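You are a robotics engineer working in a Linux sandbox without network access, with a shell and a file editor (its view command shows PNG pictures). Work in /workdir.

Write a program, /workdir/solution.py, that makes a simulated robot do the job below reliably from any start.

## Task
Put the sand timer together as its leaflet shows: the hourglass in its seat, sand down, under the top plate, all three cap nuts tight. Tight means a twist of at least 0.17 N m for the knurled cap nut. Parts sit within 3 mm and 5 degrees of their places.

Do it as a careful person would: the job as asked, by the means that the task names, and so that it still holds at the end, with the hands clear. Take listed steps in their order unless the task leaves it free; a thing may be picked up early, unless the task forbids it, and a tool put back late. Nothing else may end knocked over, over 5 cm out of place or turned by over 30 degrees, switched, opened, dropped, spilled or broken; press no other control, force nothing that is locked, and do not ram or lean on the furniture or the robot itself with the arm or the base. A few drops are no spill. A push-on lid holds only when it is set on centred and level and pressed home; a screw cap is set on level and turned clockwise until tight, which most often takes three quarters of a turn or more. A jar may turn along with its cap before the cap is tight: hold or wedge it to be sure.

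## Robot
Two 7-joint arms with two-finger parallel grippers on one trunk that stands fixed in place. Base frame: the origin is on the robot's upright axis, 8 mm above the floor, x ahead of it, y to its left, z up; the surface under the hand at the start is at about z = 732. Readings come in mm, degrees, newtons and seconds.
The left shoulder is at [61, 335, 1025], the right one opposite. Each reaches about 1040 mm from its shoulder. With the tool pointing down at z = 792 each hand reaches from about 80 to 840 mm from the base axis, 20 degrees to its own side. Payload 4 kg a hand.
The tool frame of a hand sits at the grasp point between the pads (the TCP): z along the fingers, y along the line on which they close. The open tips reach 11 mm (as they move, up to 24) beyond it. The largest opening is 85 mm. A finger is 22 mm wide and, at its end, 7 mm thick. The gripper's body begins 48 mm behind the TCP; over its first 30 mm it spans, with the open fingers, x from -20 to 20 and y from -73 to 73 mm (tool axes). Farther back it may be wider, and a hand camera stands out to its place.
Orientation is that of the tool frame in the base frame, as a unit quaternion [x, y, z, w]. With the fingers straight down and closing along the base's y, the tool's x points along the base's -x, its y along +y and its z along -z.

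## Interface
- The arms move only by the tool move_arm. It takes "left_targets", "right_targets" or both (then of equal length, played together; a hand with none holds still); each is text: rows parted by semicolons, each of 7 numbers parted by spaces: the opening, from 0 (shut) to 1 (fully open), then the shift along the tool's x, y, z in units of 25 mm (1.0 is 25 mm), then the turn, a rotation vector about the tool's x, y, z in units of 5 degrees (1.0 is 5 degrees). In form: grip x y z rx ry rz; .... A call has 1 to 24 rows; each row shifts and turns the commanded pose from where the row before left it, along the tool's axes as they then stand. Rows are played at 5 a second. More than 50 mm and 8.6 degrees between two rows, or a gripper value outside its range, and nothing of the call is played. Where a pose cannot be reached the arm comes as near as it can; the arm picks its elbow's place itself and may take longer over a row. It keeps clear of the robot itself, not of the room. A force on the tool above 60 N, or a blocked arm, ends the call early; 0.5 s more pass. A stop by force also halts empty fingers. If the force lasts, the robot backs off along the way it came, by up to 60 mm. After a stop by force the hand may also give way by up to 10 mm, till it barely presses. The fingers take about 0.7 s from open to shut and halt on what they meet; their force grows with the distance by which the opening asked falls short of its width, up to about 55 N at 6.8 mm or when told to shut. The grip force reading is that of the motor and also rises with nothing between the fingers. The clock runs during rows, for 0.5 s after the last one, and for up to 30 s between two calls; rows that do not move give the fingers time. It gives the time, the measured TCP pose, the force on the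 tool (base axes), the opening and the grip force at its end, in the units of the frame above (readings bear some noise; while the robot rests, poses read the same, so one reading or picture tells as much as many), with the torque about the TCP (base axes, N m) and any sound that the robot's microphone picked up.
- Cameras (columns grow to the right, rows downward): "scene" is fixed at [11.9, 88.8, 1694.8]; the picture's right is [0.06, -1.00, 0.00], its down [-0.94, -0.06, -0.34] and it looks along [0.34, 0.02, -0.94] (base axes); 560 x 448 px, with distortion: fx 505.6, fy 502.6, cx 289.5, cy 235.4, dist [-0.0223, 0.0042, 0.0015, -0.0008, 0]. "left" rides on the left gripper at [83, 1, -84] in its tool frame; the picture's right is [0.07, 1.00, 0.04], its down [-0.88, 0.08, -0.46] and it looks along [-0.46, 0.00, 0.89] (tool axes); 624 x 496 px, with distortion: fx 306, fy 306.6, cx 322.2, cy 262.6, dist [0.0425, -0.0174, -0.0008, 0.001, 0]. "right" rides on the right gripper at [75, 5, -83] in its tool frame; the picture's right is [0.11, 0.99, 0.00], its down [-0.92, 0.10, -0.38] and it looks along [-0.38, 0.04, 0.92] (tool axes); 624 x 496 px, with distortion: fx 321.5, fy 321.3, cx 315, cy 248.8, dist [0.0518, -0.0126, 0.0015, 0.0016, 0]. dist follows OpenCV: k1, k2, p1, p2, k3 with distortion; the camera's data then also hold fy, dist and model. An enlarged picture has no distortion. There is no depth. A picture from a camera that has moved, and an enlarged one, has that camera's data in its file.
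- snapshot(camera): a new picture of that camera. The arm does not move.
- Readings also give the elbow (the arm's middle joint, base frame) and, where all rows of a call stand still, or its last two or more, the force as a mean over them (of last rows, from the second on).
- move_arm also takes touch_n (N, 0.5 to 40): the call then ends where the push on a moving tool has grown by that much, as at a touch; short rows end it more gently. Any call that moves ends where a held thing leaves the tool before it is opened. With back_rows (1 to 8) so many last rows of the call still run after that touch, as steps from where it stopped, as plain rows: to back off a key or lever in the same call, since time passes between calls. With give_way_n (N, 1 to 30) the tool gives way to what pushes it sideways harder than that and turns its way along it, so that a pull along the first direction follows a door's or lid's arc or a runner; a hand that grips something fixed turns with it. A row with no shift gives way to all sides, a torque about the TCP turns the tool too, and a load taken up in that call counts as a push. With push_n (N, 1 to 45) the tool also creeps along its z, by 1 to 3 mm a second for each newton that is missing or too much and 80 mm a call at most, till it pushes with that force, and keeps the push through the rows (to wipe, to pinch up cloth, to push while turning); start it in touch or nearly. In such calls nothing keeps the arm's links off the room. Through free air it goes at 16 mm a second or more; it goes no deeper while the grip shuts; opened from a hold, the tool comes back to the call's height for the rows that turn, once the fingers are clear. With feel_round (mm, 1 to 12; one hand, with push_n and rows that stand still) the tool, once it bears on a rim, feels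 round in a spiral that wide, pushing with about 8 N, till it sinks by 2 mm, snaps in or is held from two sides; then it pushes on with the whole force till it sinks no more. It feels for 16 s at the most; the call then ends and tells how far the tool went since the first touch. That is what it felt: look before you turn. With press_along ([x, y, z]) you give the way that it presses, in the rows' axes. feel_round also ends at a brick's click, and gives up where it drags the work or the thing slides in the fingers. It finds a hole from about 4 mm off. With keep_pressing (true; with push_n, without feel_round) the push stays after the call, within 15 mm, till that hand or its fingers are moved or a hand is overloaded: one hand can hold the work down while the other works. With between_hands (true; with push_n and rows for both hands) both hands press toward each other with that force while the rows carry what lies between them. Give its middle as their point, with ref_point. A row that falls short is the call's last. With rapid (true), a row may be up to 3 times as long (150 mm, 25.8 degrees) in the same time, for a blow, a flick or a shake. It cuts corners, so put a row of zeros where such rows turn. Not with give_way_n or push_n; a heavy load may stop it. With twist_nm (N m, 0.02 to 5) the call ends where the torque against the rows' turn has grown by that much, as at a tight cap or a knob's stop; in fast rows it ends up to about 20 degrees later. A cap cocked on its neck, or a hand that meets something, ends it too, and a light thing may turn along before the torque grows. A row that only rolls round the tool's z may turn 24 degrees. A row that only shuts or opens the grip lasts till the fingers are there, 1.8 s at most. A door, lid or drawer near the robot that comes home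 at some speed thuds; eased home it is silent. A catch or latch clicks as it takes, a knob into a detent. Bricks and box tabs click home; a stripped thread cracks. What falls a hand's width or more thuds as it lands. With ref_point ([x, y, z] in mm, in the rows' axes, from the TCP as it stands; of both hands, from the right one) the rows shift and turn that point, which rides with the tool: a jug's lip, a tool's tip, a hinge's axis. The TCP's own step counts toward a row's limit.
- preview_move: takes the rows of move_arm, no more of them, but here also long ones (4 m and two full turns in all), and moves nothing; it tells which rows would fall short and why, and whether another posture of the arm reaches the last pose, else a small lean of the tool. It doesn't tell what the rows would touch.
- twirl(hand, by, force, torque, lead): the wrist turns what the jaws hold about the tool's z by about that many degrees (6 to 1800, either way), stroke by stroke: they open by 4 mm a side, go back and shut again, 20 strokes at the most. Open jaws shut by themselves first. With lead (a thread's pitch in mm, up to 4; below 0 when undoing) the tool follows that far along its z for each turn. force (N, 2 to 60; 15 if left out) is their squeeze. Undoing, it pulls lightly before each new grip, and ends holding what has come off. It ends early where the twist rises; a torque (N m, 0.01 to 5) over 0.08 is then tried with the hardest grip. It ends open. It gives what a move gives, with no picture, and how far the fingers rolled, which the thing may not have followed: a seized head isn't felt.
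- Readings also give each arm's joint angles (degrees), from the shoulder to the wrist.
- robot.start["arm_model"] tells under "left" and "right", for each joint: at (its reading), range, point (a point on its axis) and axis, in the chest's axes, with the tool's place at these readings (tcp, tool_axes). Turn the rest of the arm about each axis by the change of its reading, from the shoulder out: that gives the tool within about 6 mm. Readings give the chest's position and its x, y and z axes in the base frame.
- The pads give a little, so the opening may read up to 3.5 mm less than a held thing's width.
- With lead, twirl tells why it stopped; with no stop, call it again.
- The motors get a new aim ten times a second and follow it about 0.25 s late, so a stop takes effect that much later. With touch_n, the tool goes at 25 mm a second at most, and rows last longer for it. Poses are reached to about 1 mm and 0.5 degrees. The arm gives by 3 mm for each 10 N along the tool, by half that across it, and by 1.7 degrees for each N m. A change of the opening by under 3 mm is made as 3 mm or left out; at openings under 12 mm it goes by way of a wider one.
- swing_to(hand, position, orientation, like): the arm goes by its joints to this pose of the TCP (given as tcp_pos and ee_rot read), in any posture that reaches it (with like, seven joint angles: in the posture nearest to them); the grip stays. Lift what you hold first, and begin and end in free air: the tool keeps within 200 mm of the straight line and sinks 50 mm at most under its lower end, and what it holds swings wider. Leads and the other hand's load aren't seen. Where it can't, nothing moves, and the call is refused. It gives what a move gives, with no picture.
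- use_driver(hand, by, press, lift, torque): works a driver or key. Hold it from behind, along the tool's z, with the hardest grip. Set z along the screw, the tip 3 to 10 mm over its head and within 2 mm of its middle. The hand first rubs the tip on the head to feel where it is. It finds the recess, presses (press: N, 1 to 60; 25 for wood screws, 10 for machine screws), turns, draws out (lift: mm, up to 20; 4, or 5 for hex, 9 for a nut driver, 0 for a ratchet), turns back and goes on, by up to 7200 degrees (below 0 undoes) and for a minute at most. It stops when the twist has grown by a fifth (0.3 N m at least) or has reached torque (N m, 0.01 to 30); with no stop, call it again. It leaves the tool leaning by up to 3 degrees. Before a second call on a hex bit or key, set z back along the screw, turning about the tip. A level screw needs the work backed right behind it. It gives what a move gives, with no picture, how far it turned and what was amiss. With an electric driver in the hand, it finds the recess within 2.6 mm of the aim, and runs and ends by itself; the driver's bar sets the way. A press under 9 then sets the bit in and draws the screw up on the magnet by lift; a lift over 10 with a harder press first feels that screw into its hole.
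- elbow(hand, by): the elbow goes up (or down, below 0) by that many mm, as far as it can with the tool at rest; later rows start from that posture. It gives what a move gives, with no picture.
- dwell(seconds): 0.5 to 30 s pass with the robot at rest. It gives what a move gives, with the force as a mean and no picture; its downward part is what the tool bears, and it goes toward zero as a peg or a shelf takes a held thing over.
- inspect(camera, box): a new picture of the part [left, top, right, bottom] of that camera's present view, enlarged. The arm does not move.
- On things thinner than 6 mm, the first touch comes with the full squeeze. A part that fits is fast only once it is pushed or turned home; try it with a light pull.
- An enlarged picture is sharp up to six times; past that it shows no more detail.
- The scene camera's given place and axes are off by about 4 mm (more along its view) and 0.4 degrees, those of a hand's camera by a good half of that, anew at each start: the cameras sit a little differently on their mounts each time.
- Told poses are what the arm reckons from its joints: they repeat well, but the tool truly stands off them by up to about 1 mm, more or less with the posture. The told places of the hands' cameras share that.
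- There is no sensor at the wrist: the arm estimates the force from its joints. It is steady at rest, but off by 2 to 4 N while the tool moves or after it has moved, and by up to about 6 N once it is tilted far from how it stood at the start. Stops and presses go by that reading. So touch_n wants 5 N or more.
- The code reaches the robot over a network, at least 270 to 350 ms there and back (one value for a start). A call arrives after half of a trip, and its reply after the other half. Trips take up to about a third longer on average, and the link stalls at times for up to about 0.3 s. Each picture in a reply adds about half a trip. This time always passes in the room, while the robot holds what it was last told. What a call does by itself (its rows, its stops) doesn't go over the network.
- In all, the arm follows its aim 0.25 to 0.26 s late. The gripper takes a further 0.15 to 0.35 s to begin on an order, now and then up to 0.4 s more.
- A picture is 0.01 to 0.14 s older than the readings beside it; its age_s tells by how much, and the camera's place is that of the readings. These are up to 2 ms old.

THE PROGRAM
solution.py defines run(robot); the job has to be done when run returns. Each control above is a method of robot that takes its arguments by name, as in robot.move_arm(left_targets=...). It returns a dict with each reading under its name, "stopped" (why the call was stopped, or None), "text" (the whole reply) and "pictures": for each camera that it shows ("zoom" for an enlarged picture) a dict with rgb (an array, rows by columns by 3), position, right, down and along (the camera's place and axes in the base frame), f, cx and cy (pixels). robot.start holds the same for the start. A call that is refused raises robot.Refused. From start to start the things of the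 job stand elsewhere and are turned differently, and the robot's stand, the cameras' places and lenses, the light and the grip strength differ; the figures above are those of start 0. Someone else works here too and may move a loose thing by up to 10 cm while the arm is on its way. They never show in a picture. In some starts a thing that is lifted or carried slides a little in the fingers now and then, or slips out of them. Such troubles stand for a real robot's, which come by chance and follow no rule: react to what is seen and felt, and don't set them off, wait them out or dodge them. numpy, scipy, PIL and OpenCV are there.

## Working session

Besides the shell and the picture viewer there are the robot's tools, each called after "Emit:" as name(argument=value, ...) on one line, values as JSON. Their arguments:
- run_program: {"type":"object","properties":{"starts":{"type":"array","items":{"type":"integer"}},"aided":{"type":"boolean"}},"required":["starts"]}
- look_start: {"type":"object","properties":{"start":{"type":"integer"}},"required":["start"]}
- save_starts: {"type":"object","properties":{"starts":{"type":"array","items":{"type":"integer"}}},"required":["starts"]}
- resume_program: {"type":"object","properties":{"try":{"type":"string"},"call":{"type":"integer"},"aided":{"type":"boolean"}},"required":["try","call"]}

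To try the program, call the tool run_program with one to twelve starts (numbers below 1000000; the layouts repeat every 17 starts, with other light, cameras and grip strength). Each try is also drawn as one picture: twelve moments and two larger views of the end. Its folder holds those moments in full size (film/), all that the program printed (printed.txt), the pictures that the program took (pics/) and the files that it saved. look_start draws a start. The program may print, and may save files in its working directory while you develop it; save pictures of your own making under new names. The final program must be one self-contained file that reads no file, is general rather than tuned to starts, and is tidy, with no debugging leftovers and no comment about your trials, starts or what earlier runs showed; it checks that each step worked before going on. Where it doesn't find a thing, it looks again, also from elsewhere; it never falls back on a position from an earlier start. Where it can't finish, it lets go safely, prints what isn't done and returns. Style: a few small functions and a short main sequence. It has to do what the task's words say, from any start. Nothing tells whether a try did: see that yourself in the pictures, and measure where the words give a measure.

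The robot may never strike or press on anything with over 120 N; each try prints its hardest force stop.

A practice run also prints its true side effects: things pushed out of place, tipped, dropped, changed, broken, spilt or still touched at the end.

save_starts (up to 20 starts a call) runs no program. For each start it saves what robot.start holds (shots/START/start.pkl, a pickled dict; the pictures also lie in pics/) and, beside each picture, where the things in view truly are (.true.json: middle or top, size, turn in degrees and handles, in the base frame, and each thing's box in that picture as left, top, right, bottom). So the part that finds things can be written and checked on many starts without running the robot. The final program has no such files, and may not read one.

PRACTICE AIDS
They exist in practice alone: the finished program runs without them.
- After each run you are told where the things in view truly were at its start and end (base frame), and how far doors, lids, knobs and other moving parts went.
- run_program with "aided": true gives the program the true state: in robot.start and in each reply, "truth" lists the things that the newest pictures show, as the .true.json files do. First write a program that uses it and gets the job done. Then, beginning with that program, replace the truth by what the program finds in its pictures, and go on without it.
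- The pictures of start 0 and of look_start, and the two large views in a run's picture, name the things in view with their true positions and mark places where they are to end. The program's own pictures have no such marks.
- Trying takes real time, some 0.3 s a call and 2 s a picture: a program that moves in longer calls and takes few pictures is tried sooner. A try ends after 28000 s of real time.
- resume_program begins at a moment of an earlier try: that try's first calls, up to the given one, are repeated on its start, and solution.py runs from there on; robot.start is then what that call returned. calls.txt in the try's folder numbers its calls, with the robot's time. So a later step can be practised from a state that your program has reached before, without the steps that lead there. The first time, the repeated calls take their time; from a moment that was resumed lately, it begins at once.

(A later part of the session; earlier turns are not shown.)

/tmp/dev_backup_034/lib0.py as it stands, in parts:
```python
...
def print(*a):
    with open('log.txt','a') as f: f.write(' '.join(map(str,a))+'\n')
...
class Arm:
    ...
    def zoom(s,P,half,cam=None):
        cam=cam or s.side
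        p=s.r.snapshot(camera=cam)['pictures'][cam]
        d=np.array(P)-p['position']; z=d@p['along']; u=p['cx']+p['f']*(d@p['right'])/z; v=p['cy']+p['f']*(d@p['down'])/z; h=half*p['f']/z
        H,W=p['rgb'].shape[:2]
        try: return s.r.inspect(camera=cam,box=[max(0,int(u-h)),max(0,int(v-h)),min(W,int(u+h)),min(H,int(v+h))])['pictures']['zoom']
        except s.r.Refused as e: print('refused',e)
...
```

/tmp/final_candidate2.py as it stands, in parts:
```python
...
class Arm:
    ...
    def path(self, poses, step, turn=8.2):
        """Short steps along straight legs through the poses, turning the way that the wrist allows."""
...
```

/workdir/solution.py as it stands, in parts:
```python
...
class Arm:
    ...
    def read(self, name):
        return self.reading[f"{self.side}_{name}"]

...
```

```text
truly, parts that move: red mailer right inner wall turns from 90 (shut) to 0 (open) degrees: 0 at the start, 0 to 0 on the way, 0 at the end; red mailer right wall top turns from 90 (shut) to 0 (open) degrees: 0 at the start, 0 to 0 on the way, 0 at the end; red mailer right outer wall turns from 90 (shut) to 0 (open) degrees: -0 at the start, -0 to -0 on the way, -0 at the end; red mailer right front ear turns from 90 (shut) to 0 (open) degrees: -0 at the start, -0 to -0 on the way, -0 at the end; red mailer right lid wing turns from 90 (shut) to 0 (open) degrees: 0 at the start, 0 to 0 on the way, 0 at the end; red mailer right back ear turns from 90 (shut) to 0 (open) degrees: 0 at the start, 0 to 0 on the way, 0 at the end; red mailer back wall turns from 90 (shut) to 0 (open) degrees: -0 at the start, -0 to -0 on the way, -0 at the end; red mailer front wall turns from 90 (shut) to 0 (open) degrees: 0 at the start, 0 to 0 on the way, 0 at the end
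Trouble: the cap nut is not where it was expected.
The sand timer is assembled.

start 124: the program ran to its end; ended at 1338 s after 447 calls; force stops 0; side effects: none; picture: runs/046_start124/film.png
truly, at the start (base frame, mm): sand timer frame middle [442.0, -185.0, 826.0], turned 82.0 degrees; hourglass middle [541.0, -360.0, 812.0], turned 41.0 degrees; three-armed top plate middle [449.0, -30.0, 754.0], turned -29.0 degrees; knurled cap nut middle [291.0, -196.0, 756.0], turned -106.0 degrees; knurled cap nut middle [334.0, -176.0, 756.0], turned 86.0 degrees; knurled cap nut middle [415.0, -323.0, 756.0], turned 12.0 degrees; business card box middle [458.0, 142.0, 778.0], turned -52.0 degrees; demo reel box middle [399.0, 245.0, 756.0], turned 55.0 degrees; yellow video plug middle [424.0, -497.0, 754.0], turned -127.0 degrees; leaflet middle [690.0, -178.0, 881.0], turned -94.0 degrees; yellow video lead middle [339.0, -507.0, 751.0]; red mailer right inner wall middle [434.0, 331.0, 750.0], turned to 0.0 degrees (shut 90.0, open 0.0); yellow video plug middle [467.0, -595.0, 754.0], turned -117.0 degrees; red mailer right wall top middle [435.0, 366.0, 750.0], turned to 0.0 degrees (shut 90.0, open 0.0)
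truly, at the end (base frame, mm): sand timer frame middle [444.0, -181.0, 826.0], turned 80.0 degrees; hourglass middle [444.0, -181.0, 824.0], turned 84.0 degrees; three-armed top plate middle [449.0, -175.0, 890.0], turned -40.0 degrees; knurled cap nut middle [469.0, -151.0, 905.0], turned 125.0 degrees; knurled cap nut middle [405.0, -174.0, 905.0], turned 112.0 degrees; knurled cap nut middle [457.0, -218.0, 905.0], turned -22.0 degrees; yellow video plug middle [424.0, -497.0, 754.0], turned -127.0 degrees; yellow video lead middle [339.0, -507.0, 751.0]; red mailer front wall middle [349.0, 537.0, 750.0], turned to 0.0 degrees (shut 90.0, open 0.0); red mailer middle [440.0, 534.0, 750.0], turned -92.0 degrees; yellow video plug middle [467.0, -595.0, 754.0], turned -117.0 degrees; red mailer right front ear middle [347.0, 413.0, 750.0], turned to -0.0 degrees (shut 90.0, open 0.0); red mailer right outer wall middle [436.0, 401.0, 750.0], turned to -0.0 degrees (shut 90.0, open 0.0); red mailer back wall middle [531.0, 531.0, 750.0], turned to -0.0 degrees (shut 90.0, open 0.0); red mailer right wall top middle [435.0, 366.0, 750.0], turned to 0.0 degrees (shut 90.0, open 0.0); white sound plug middle [414.0, -690.0, 753.0], turned -110.0 degrees
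truly, parts that move: red mailer right inner wall turns from 90 (shut) to 0 (open) degrees: 0 at the start, 0 to 0 on the way, 0 at the end; red mailer right wall top turns from 90 (shut) to 0 (open) degrees: 0 at the start, 0 to 0 on the way, 0 at the end; red mailer right front ear turns from 90 (shut) to 0 (open) degrees: -0 at the start, -0 to -0 on the way, -0 at the end; red mailer right outer wall turns from 90 (shut) to 0 (open) degrees: -0 at the start, -0 to -0 on the way, -0 at the end; red mailer right back ear turns from 90 (shut) to 0 (open) degrees: 0 at the start, 0 to 0 on the way, 0 at the end; red mailer right lid wing turns from 90 (shut) to 0 (open) degrees: 0 at the start, 0 to 0 on the way, 0 at the end; red mailer front wall turns from 90 (shut) to 0 (open) degrees: 0 at the start, 0 to 0 on the way, 0 at the end; red mailer back wall turns from 90 (shut) to 0 (open) degrees: -0 at the start, -0 to -0 on the way, -0 at the end
Trouble: the left arm did not arrive: stopped in row 14 (left hand): the held thing left the tool; the commanded pose is now the measured one.
The sand timer is assembled.

start 128: the program ran to its end; ended at 1310 s after 372 calls; force stops 0; side effects: none; picture: runs/046_start128/film.png
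truly, at the start (base frame, mm): sand timer frame middle [530.0, -42.0, 826.0], turned 66.0 degrees; hourglass middle [392.0, -64.0, 811.0], turned -117.0 degrees; three-armed top plate middle [487.0, 122.0, 750.0], turned -42.0 degrees; knurled cap nut middle [308.0, 70.0, 752.0], turned 132.0 degrees; knurled cap nut middle [330.0, -211.0, 752.0], turned -93.0 degrees; knurled cap nut middle [397.0, -172.0, 752.0], turned 167.0 degrees; business card box middle [466.0, 295.0, 752.0], turned -16.0 degrees; demo reel box middle [352.0, 207.0, 751.0], turned 5.0 degrees; yellow video plug middle [481.0, -410.0, 750.0], turned -108.0 degrees; red mailer right inner wall middle [524.0, 408.0, 745.0], turned to 0.0 degrees (shut 90.0, open 0.0); leaflet middle [728.0, -69.0, 877.0], turned -83.0 degrees; red mailer right wall top middle [504.0, 436.0, 745.0], turned to 0.0 degrees (shut 90.0, open 0.0); red mailer right front ear middle [405.0, 421.0, 745.0], turned to -0.0 degrees (shut 90.0, open 0.0); yellow video lead middle [375.0, -466.0, 747.0]; red mailer right outer wall middle [483.0, 465.0, 745.0], turned to -0.0 degrees (shut 90.0, open 0.0); yellow video plug middle [496.0, -562.0, 750.0], turned -121.0 degrees
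truly, at the end (base frame, mm): sand timer frame middle [527.0, -42.0, 826.0], turned 59.0 degrees; hourglass middle [526.0, -43.0, 824.0], turned -82.0 degrees; three-armed top plate middle [534.0, -38.0, 893.0], turned -61.0 degrees; knurled cap nut middle [492.0, -21.0, 908.0], turned 3.0 degrees; knurled cap nut middle [526.0, -83.0, 908.0], turned 143.0 degrees; knurled cap nut middle [562.0, -23.0, 908.0], turned 127.0 degrees; red mailer front wall middle [332.0, 521.0, 745.0], turned to 0.0 degrees (shut 90.0, open 0.0); yellow video lead middle [375.0, -466.0, 747.0]; red mailer middle [406.0, 573.0, 745.0], turned -54.0 degrees; white sound lead middle [377.0, -606.0, 746.0]; red mailer right front ear middle [405.0, 421.0, 745.0], turned to -0.0 degrees (shut 90.0, open 0.0); yellow video plug middle [496.0, -562.0, 750.0], turned -121.0 degrees; white sound plug middle [447.0, -627.0, 750.0], turned -149.0 degrees; red mailer right outer wall middle [483.0, 465.0, 745.0], turned to -0.0 degrees (shut 90.0, open 0.0); yellow video plug middle [481.0, -410.0, 750.0], turned -108.0 degrees; red mailer back wall middle [480.0, 626.0, 745.0], turned to -0.0 degrees (shut 90.0, open 0.0)
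truly, parts that move: red mailer right inner wall turns from 90 (shut) to 0 (open) degrees: 0 at the start, 0 to 0 on the way, 0 at the end; red mailer right wall top turns from 90 (shut) to 0 (open) degrees: 0 at the start, 0 to 0 on the way, 0 at the end; red mailer right front ear turns from 90 (shut) to 0 (open) degrees: -0 at the start, -0 to -0 on the way, -0 at the end; red mailer right outer wall turns from 90 (shut) to 0 (open) degrees: -0 at the start, -0 to -0 on the way, -0 at the end; red mailer front wall turns from 90 (shut) to 0 (open) degrees: 0 at the start, 0 to 0 on the way, 0 at the end; red mailer back wall turns from 90 (shut) to 0 (open) degrees: -0 at the start, -0 to -0 on the way, -0 at the end; red mailer left front ear turns from 90 (shut) to 0 (open) degrees: -0 at the start, -0 to -0 on the way, -0 at the end; red mailer left outer wall turns from 90 (shut) to 0 (open) degrees: -0 at the start, -0 to -0 on the way, -0 at the end
The sand timer is assembled.
```

```bash
cd /workdir && python3 - <<'EOF'
import cv2,glob,numpy as np,os
T=[]
for d in sorted(glob.glob('runs/046_*')):
    z=sorted(glob.glob(d+'/pics/*zoom.png'),key=lambda f:int(os.path.basename(f).split('_')[0]))
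    im=cv2.resize(cv2.imread(z[-2]),(312,248)); cv2.putText(im,d[-3:],(5,22),0,0.8,(255,255,255),2); T.append(im)
cv2.imwrite('/tmp/a.png',np.vstack([np.hstack(T[i:i+4]) for i in (0,4,8)]))
f=cv2.imread('runs/046_start123/film.png'); cv2.imwrite('/tmp/b.png',f[400:])
EOF
for d in runs/046_*; do echo -n "$d twirls $(grep -c twirl $d/calls.txt); "; done
```

```text
runs/046_start114 twirls 12; runs/046_start115 twirls 12; runs/046_start116 twirls 13; runs/046_start117 twirls 12; runs/046_start118 twirls 12; runs/046_start119 twirls 12; runs/046_start120 twirls 12; runs/046_start121 twirls 12; runs/046_start122 twirls 12; runs/046_start123 twirls 12; runs/046_start124 twirls 12; runs/046_start128 twirls 12; 
```

View /tmp/a.png

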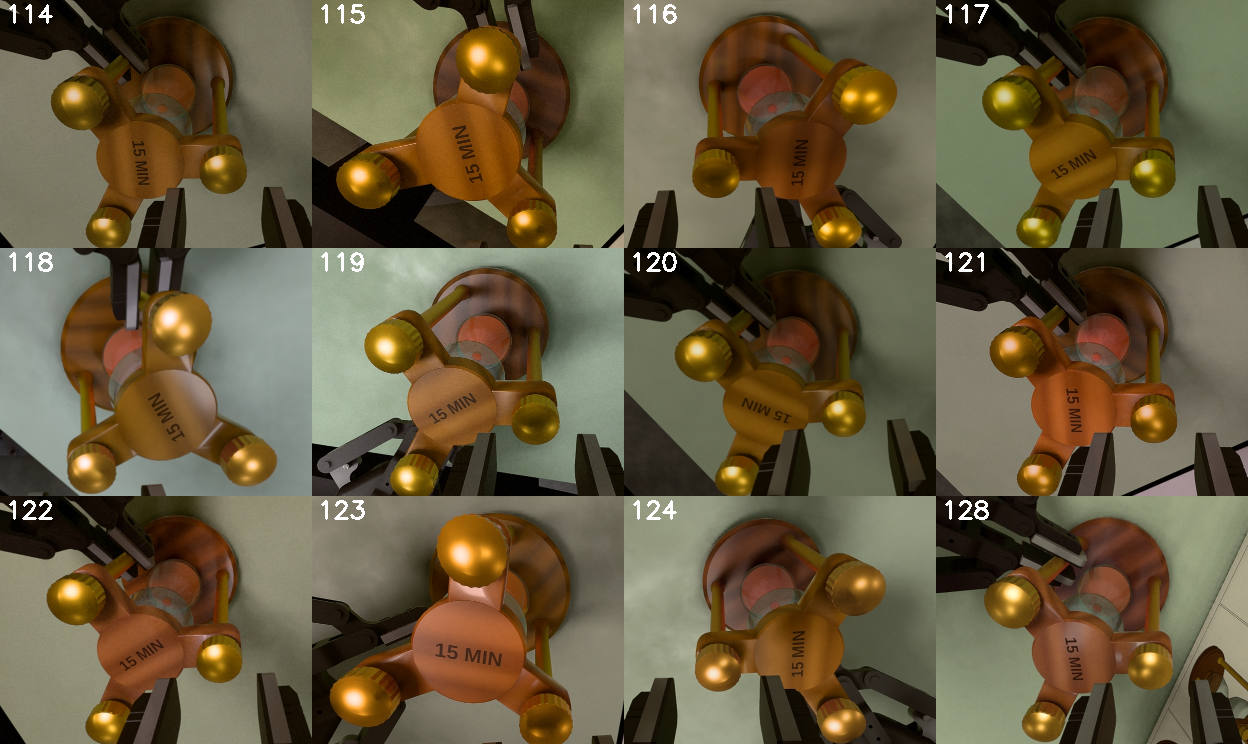

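View /tmp/b.png

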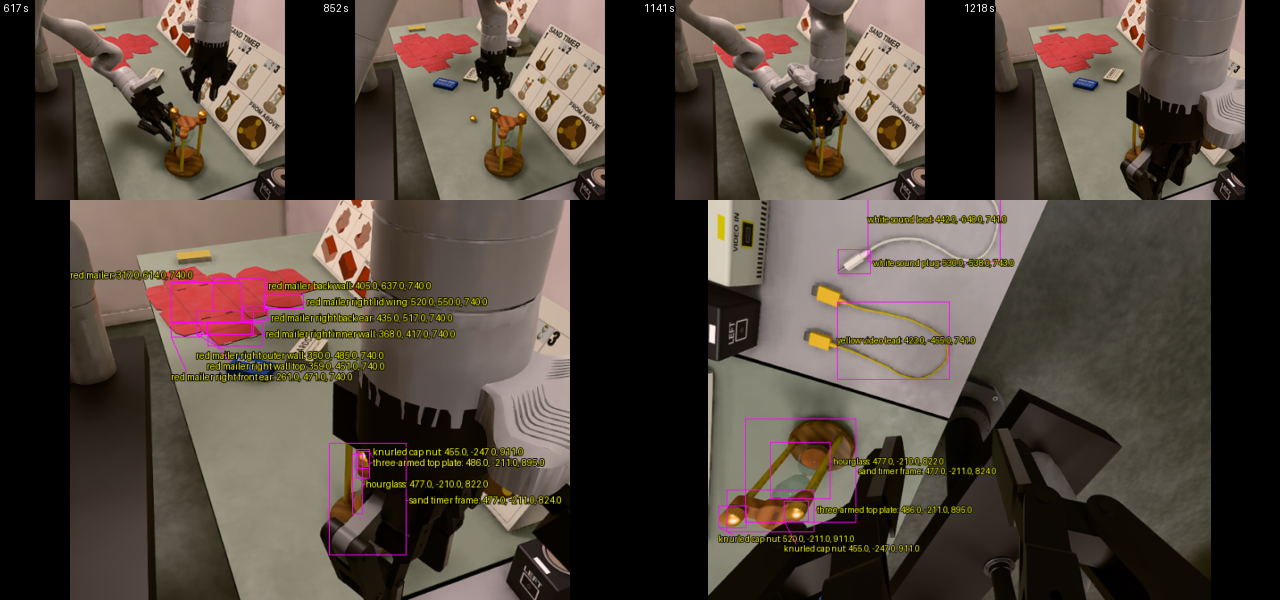

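```bash
cd /workdir && md5sum solution.py runs/046_start114/solution.py runs/046_start128/solution.py && grep -n -i "open(\|pickle\|truth\|debug\|imread\|imwrite\|experiment\|start [0-9]\|earlier run" solution.py; grep -n "print(" solution.py; grep -n "#" solution.py | grep -v -- "-----" | cut -c1-170; python3 - <<'EOF'
import ast,re
s=open('solution.py').read(); t=ast.parse(s)
names=[n.name for n in ast.walk(t) if isinstance(n,(ast.FunctionDef,ast.ClassDef))]+[a.asname or a.name for n in ast.walk(t) if isinstance(n,(ast.Import,ast.ImportFrom)) for a in n.names]
print('unused:',[n for n in names if not n.startswith('__') and n!='run' and len(re.findall(r'\b'+n+r'\b',s))<2])
EOF
grep -c "left the tool" runs/046_*/printed.txt | grep -v ":0"; grep -c "not where" runs/046_*/printed.txt | grep -v ":0"
```

```text
b6ad3735809a9717779e4f440dadf994  solution.py
b6ad3735809a9717779e4f440dadf994  runs/046_start114/solution.py
b6ad3735809a9717779e4f440dadf994  runs/046_start128/solution.py
1251:        print(f"Trouble: {trouble}.")
1264:    print(f"Not done: fitting the {', '.join(left)}." if left else "The sand timer is assembled.")
16:TABLE_GUESS = 740.0    # where the search begins; the true height is measured
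17:TIP = 23.5             # the nearly shut fingertips lie this far beyond the TCP
18:WRIST = 309.0          # the wrist's centre lies this far behind the TCP
20:EMPTY = 8.0            # jaws that shut farther than this hold no part
21:ROWS = 24              # the most that one call takes
22:CRUISE = 245.0         # TCP height over the table that clears the frame
23:CLUTTER = 100.0        # things that are not part of the job are taken to be this high
24:TOUCH, BUMP = 6, 10    # N: a touch that is looked for, and one that is not expected
27:PATIENCE = 9000.0      # seconds after which no new attempt is begun
28:TORQUES = (0.25,) * 5 + (0.22, 0.2, 0.19)   # N m, round by round: less where the pads slip, but over the 0.17 asked for
118:    pieces: list           # convex solids of wood, brass or sand
119:    sections: tuple        # heights at which it is told from other things
120:    three_fold: bool       # else it is round
121:    width: float = 0       # between the fingers
122:    grasps: tuple = ()     # how far down the fingers may come
123:    sink: float = 0        # how far it goes down onto or into its place
124:    bore: tuple = ()       # the hole in its underside: its radius and the least contrast of its rim
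125:    glass: tuple = ()      # clear solids, which matter only as obstacles
157:    local: np.ndarray       # its pose on its carrier, or in the base frame if it has none
159:    carrier: object = None  # the arm that holds it, or the frame that it sits on
454:                 (lying(8, dip=14), table, apart(GRID, frame.place) < 95, 0),    # fallen out, its foot on the base
638:        self.ruled_out = np.zeros(GRID.shape[:2], bool)   # where a close look has shown no part
849:QUARTER_TURN = {60: -30, -30: 60}   # taken at one lean and set down at the other, a part comes to lie on its next face
850:FOOT_GRASP = UP * -11.5             # lays the pads on the hourglass's lower cap
1001:SWEEP = lathe((3, 30), (44, 52), (70, 72), (104, 106), (150, 106))   # the room that a hand needs to turn a nut
1035:    if part.kind is NUT:    # it sinks so little that the height of its underside is felt first, beside the bore
1219:    bench.room[apart(GRID, bench.frame.place) < 230] = 0    # without the plate the hourglass may fall this far
1239:    if bench.plate.carrier is not bench.frame:    # until the plate guards it, the hourglass can be knocked out again
unused: []
runs/046_start115/printed.txt:1
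runs/046_start122/printed.txt:1
runs/046_start124/printed.txt:1
runs/046_start115/printed.txt:1
runs/046_start116/printed.txt:1
runs/046_start118/printed.txt:1
runs/046_start119/printed.txt:1
runs/046_start121/printed.txt:1
runs/046_start122/printed.txt:1
runs/046_start123/printed.txt:1
```

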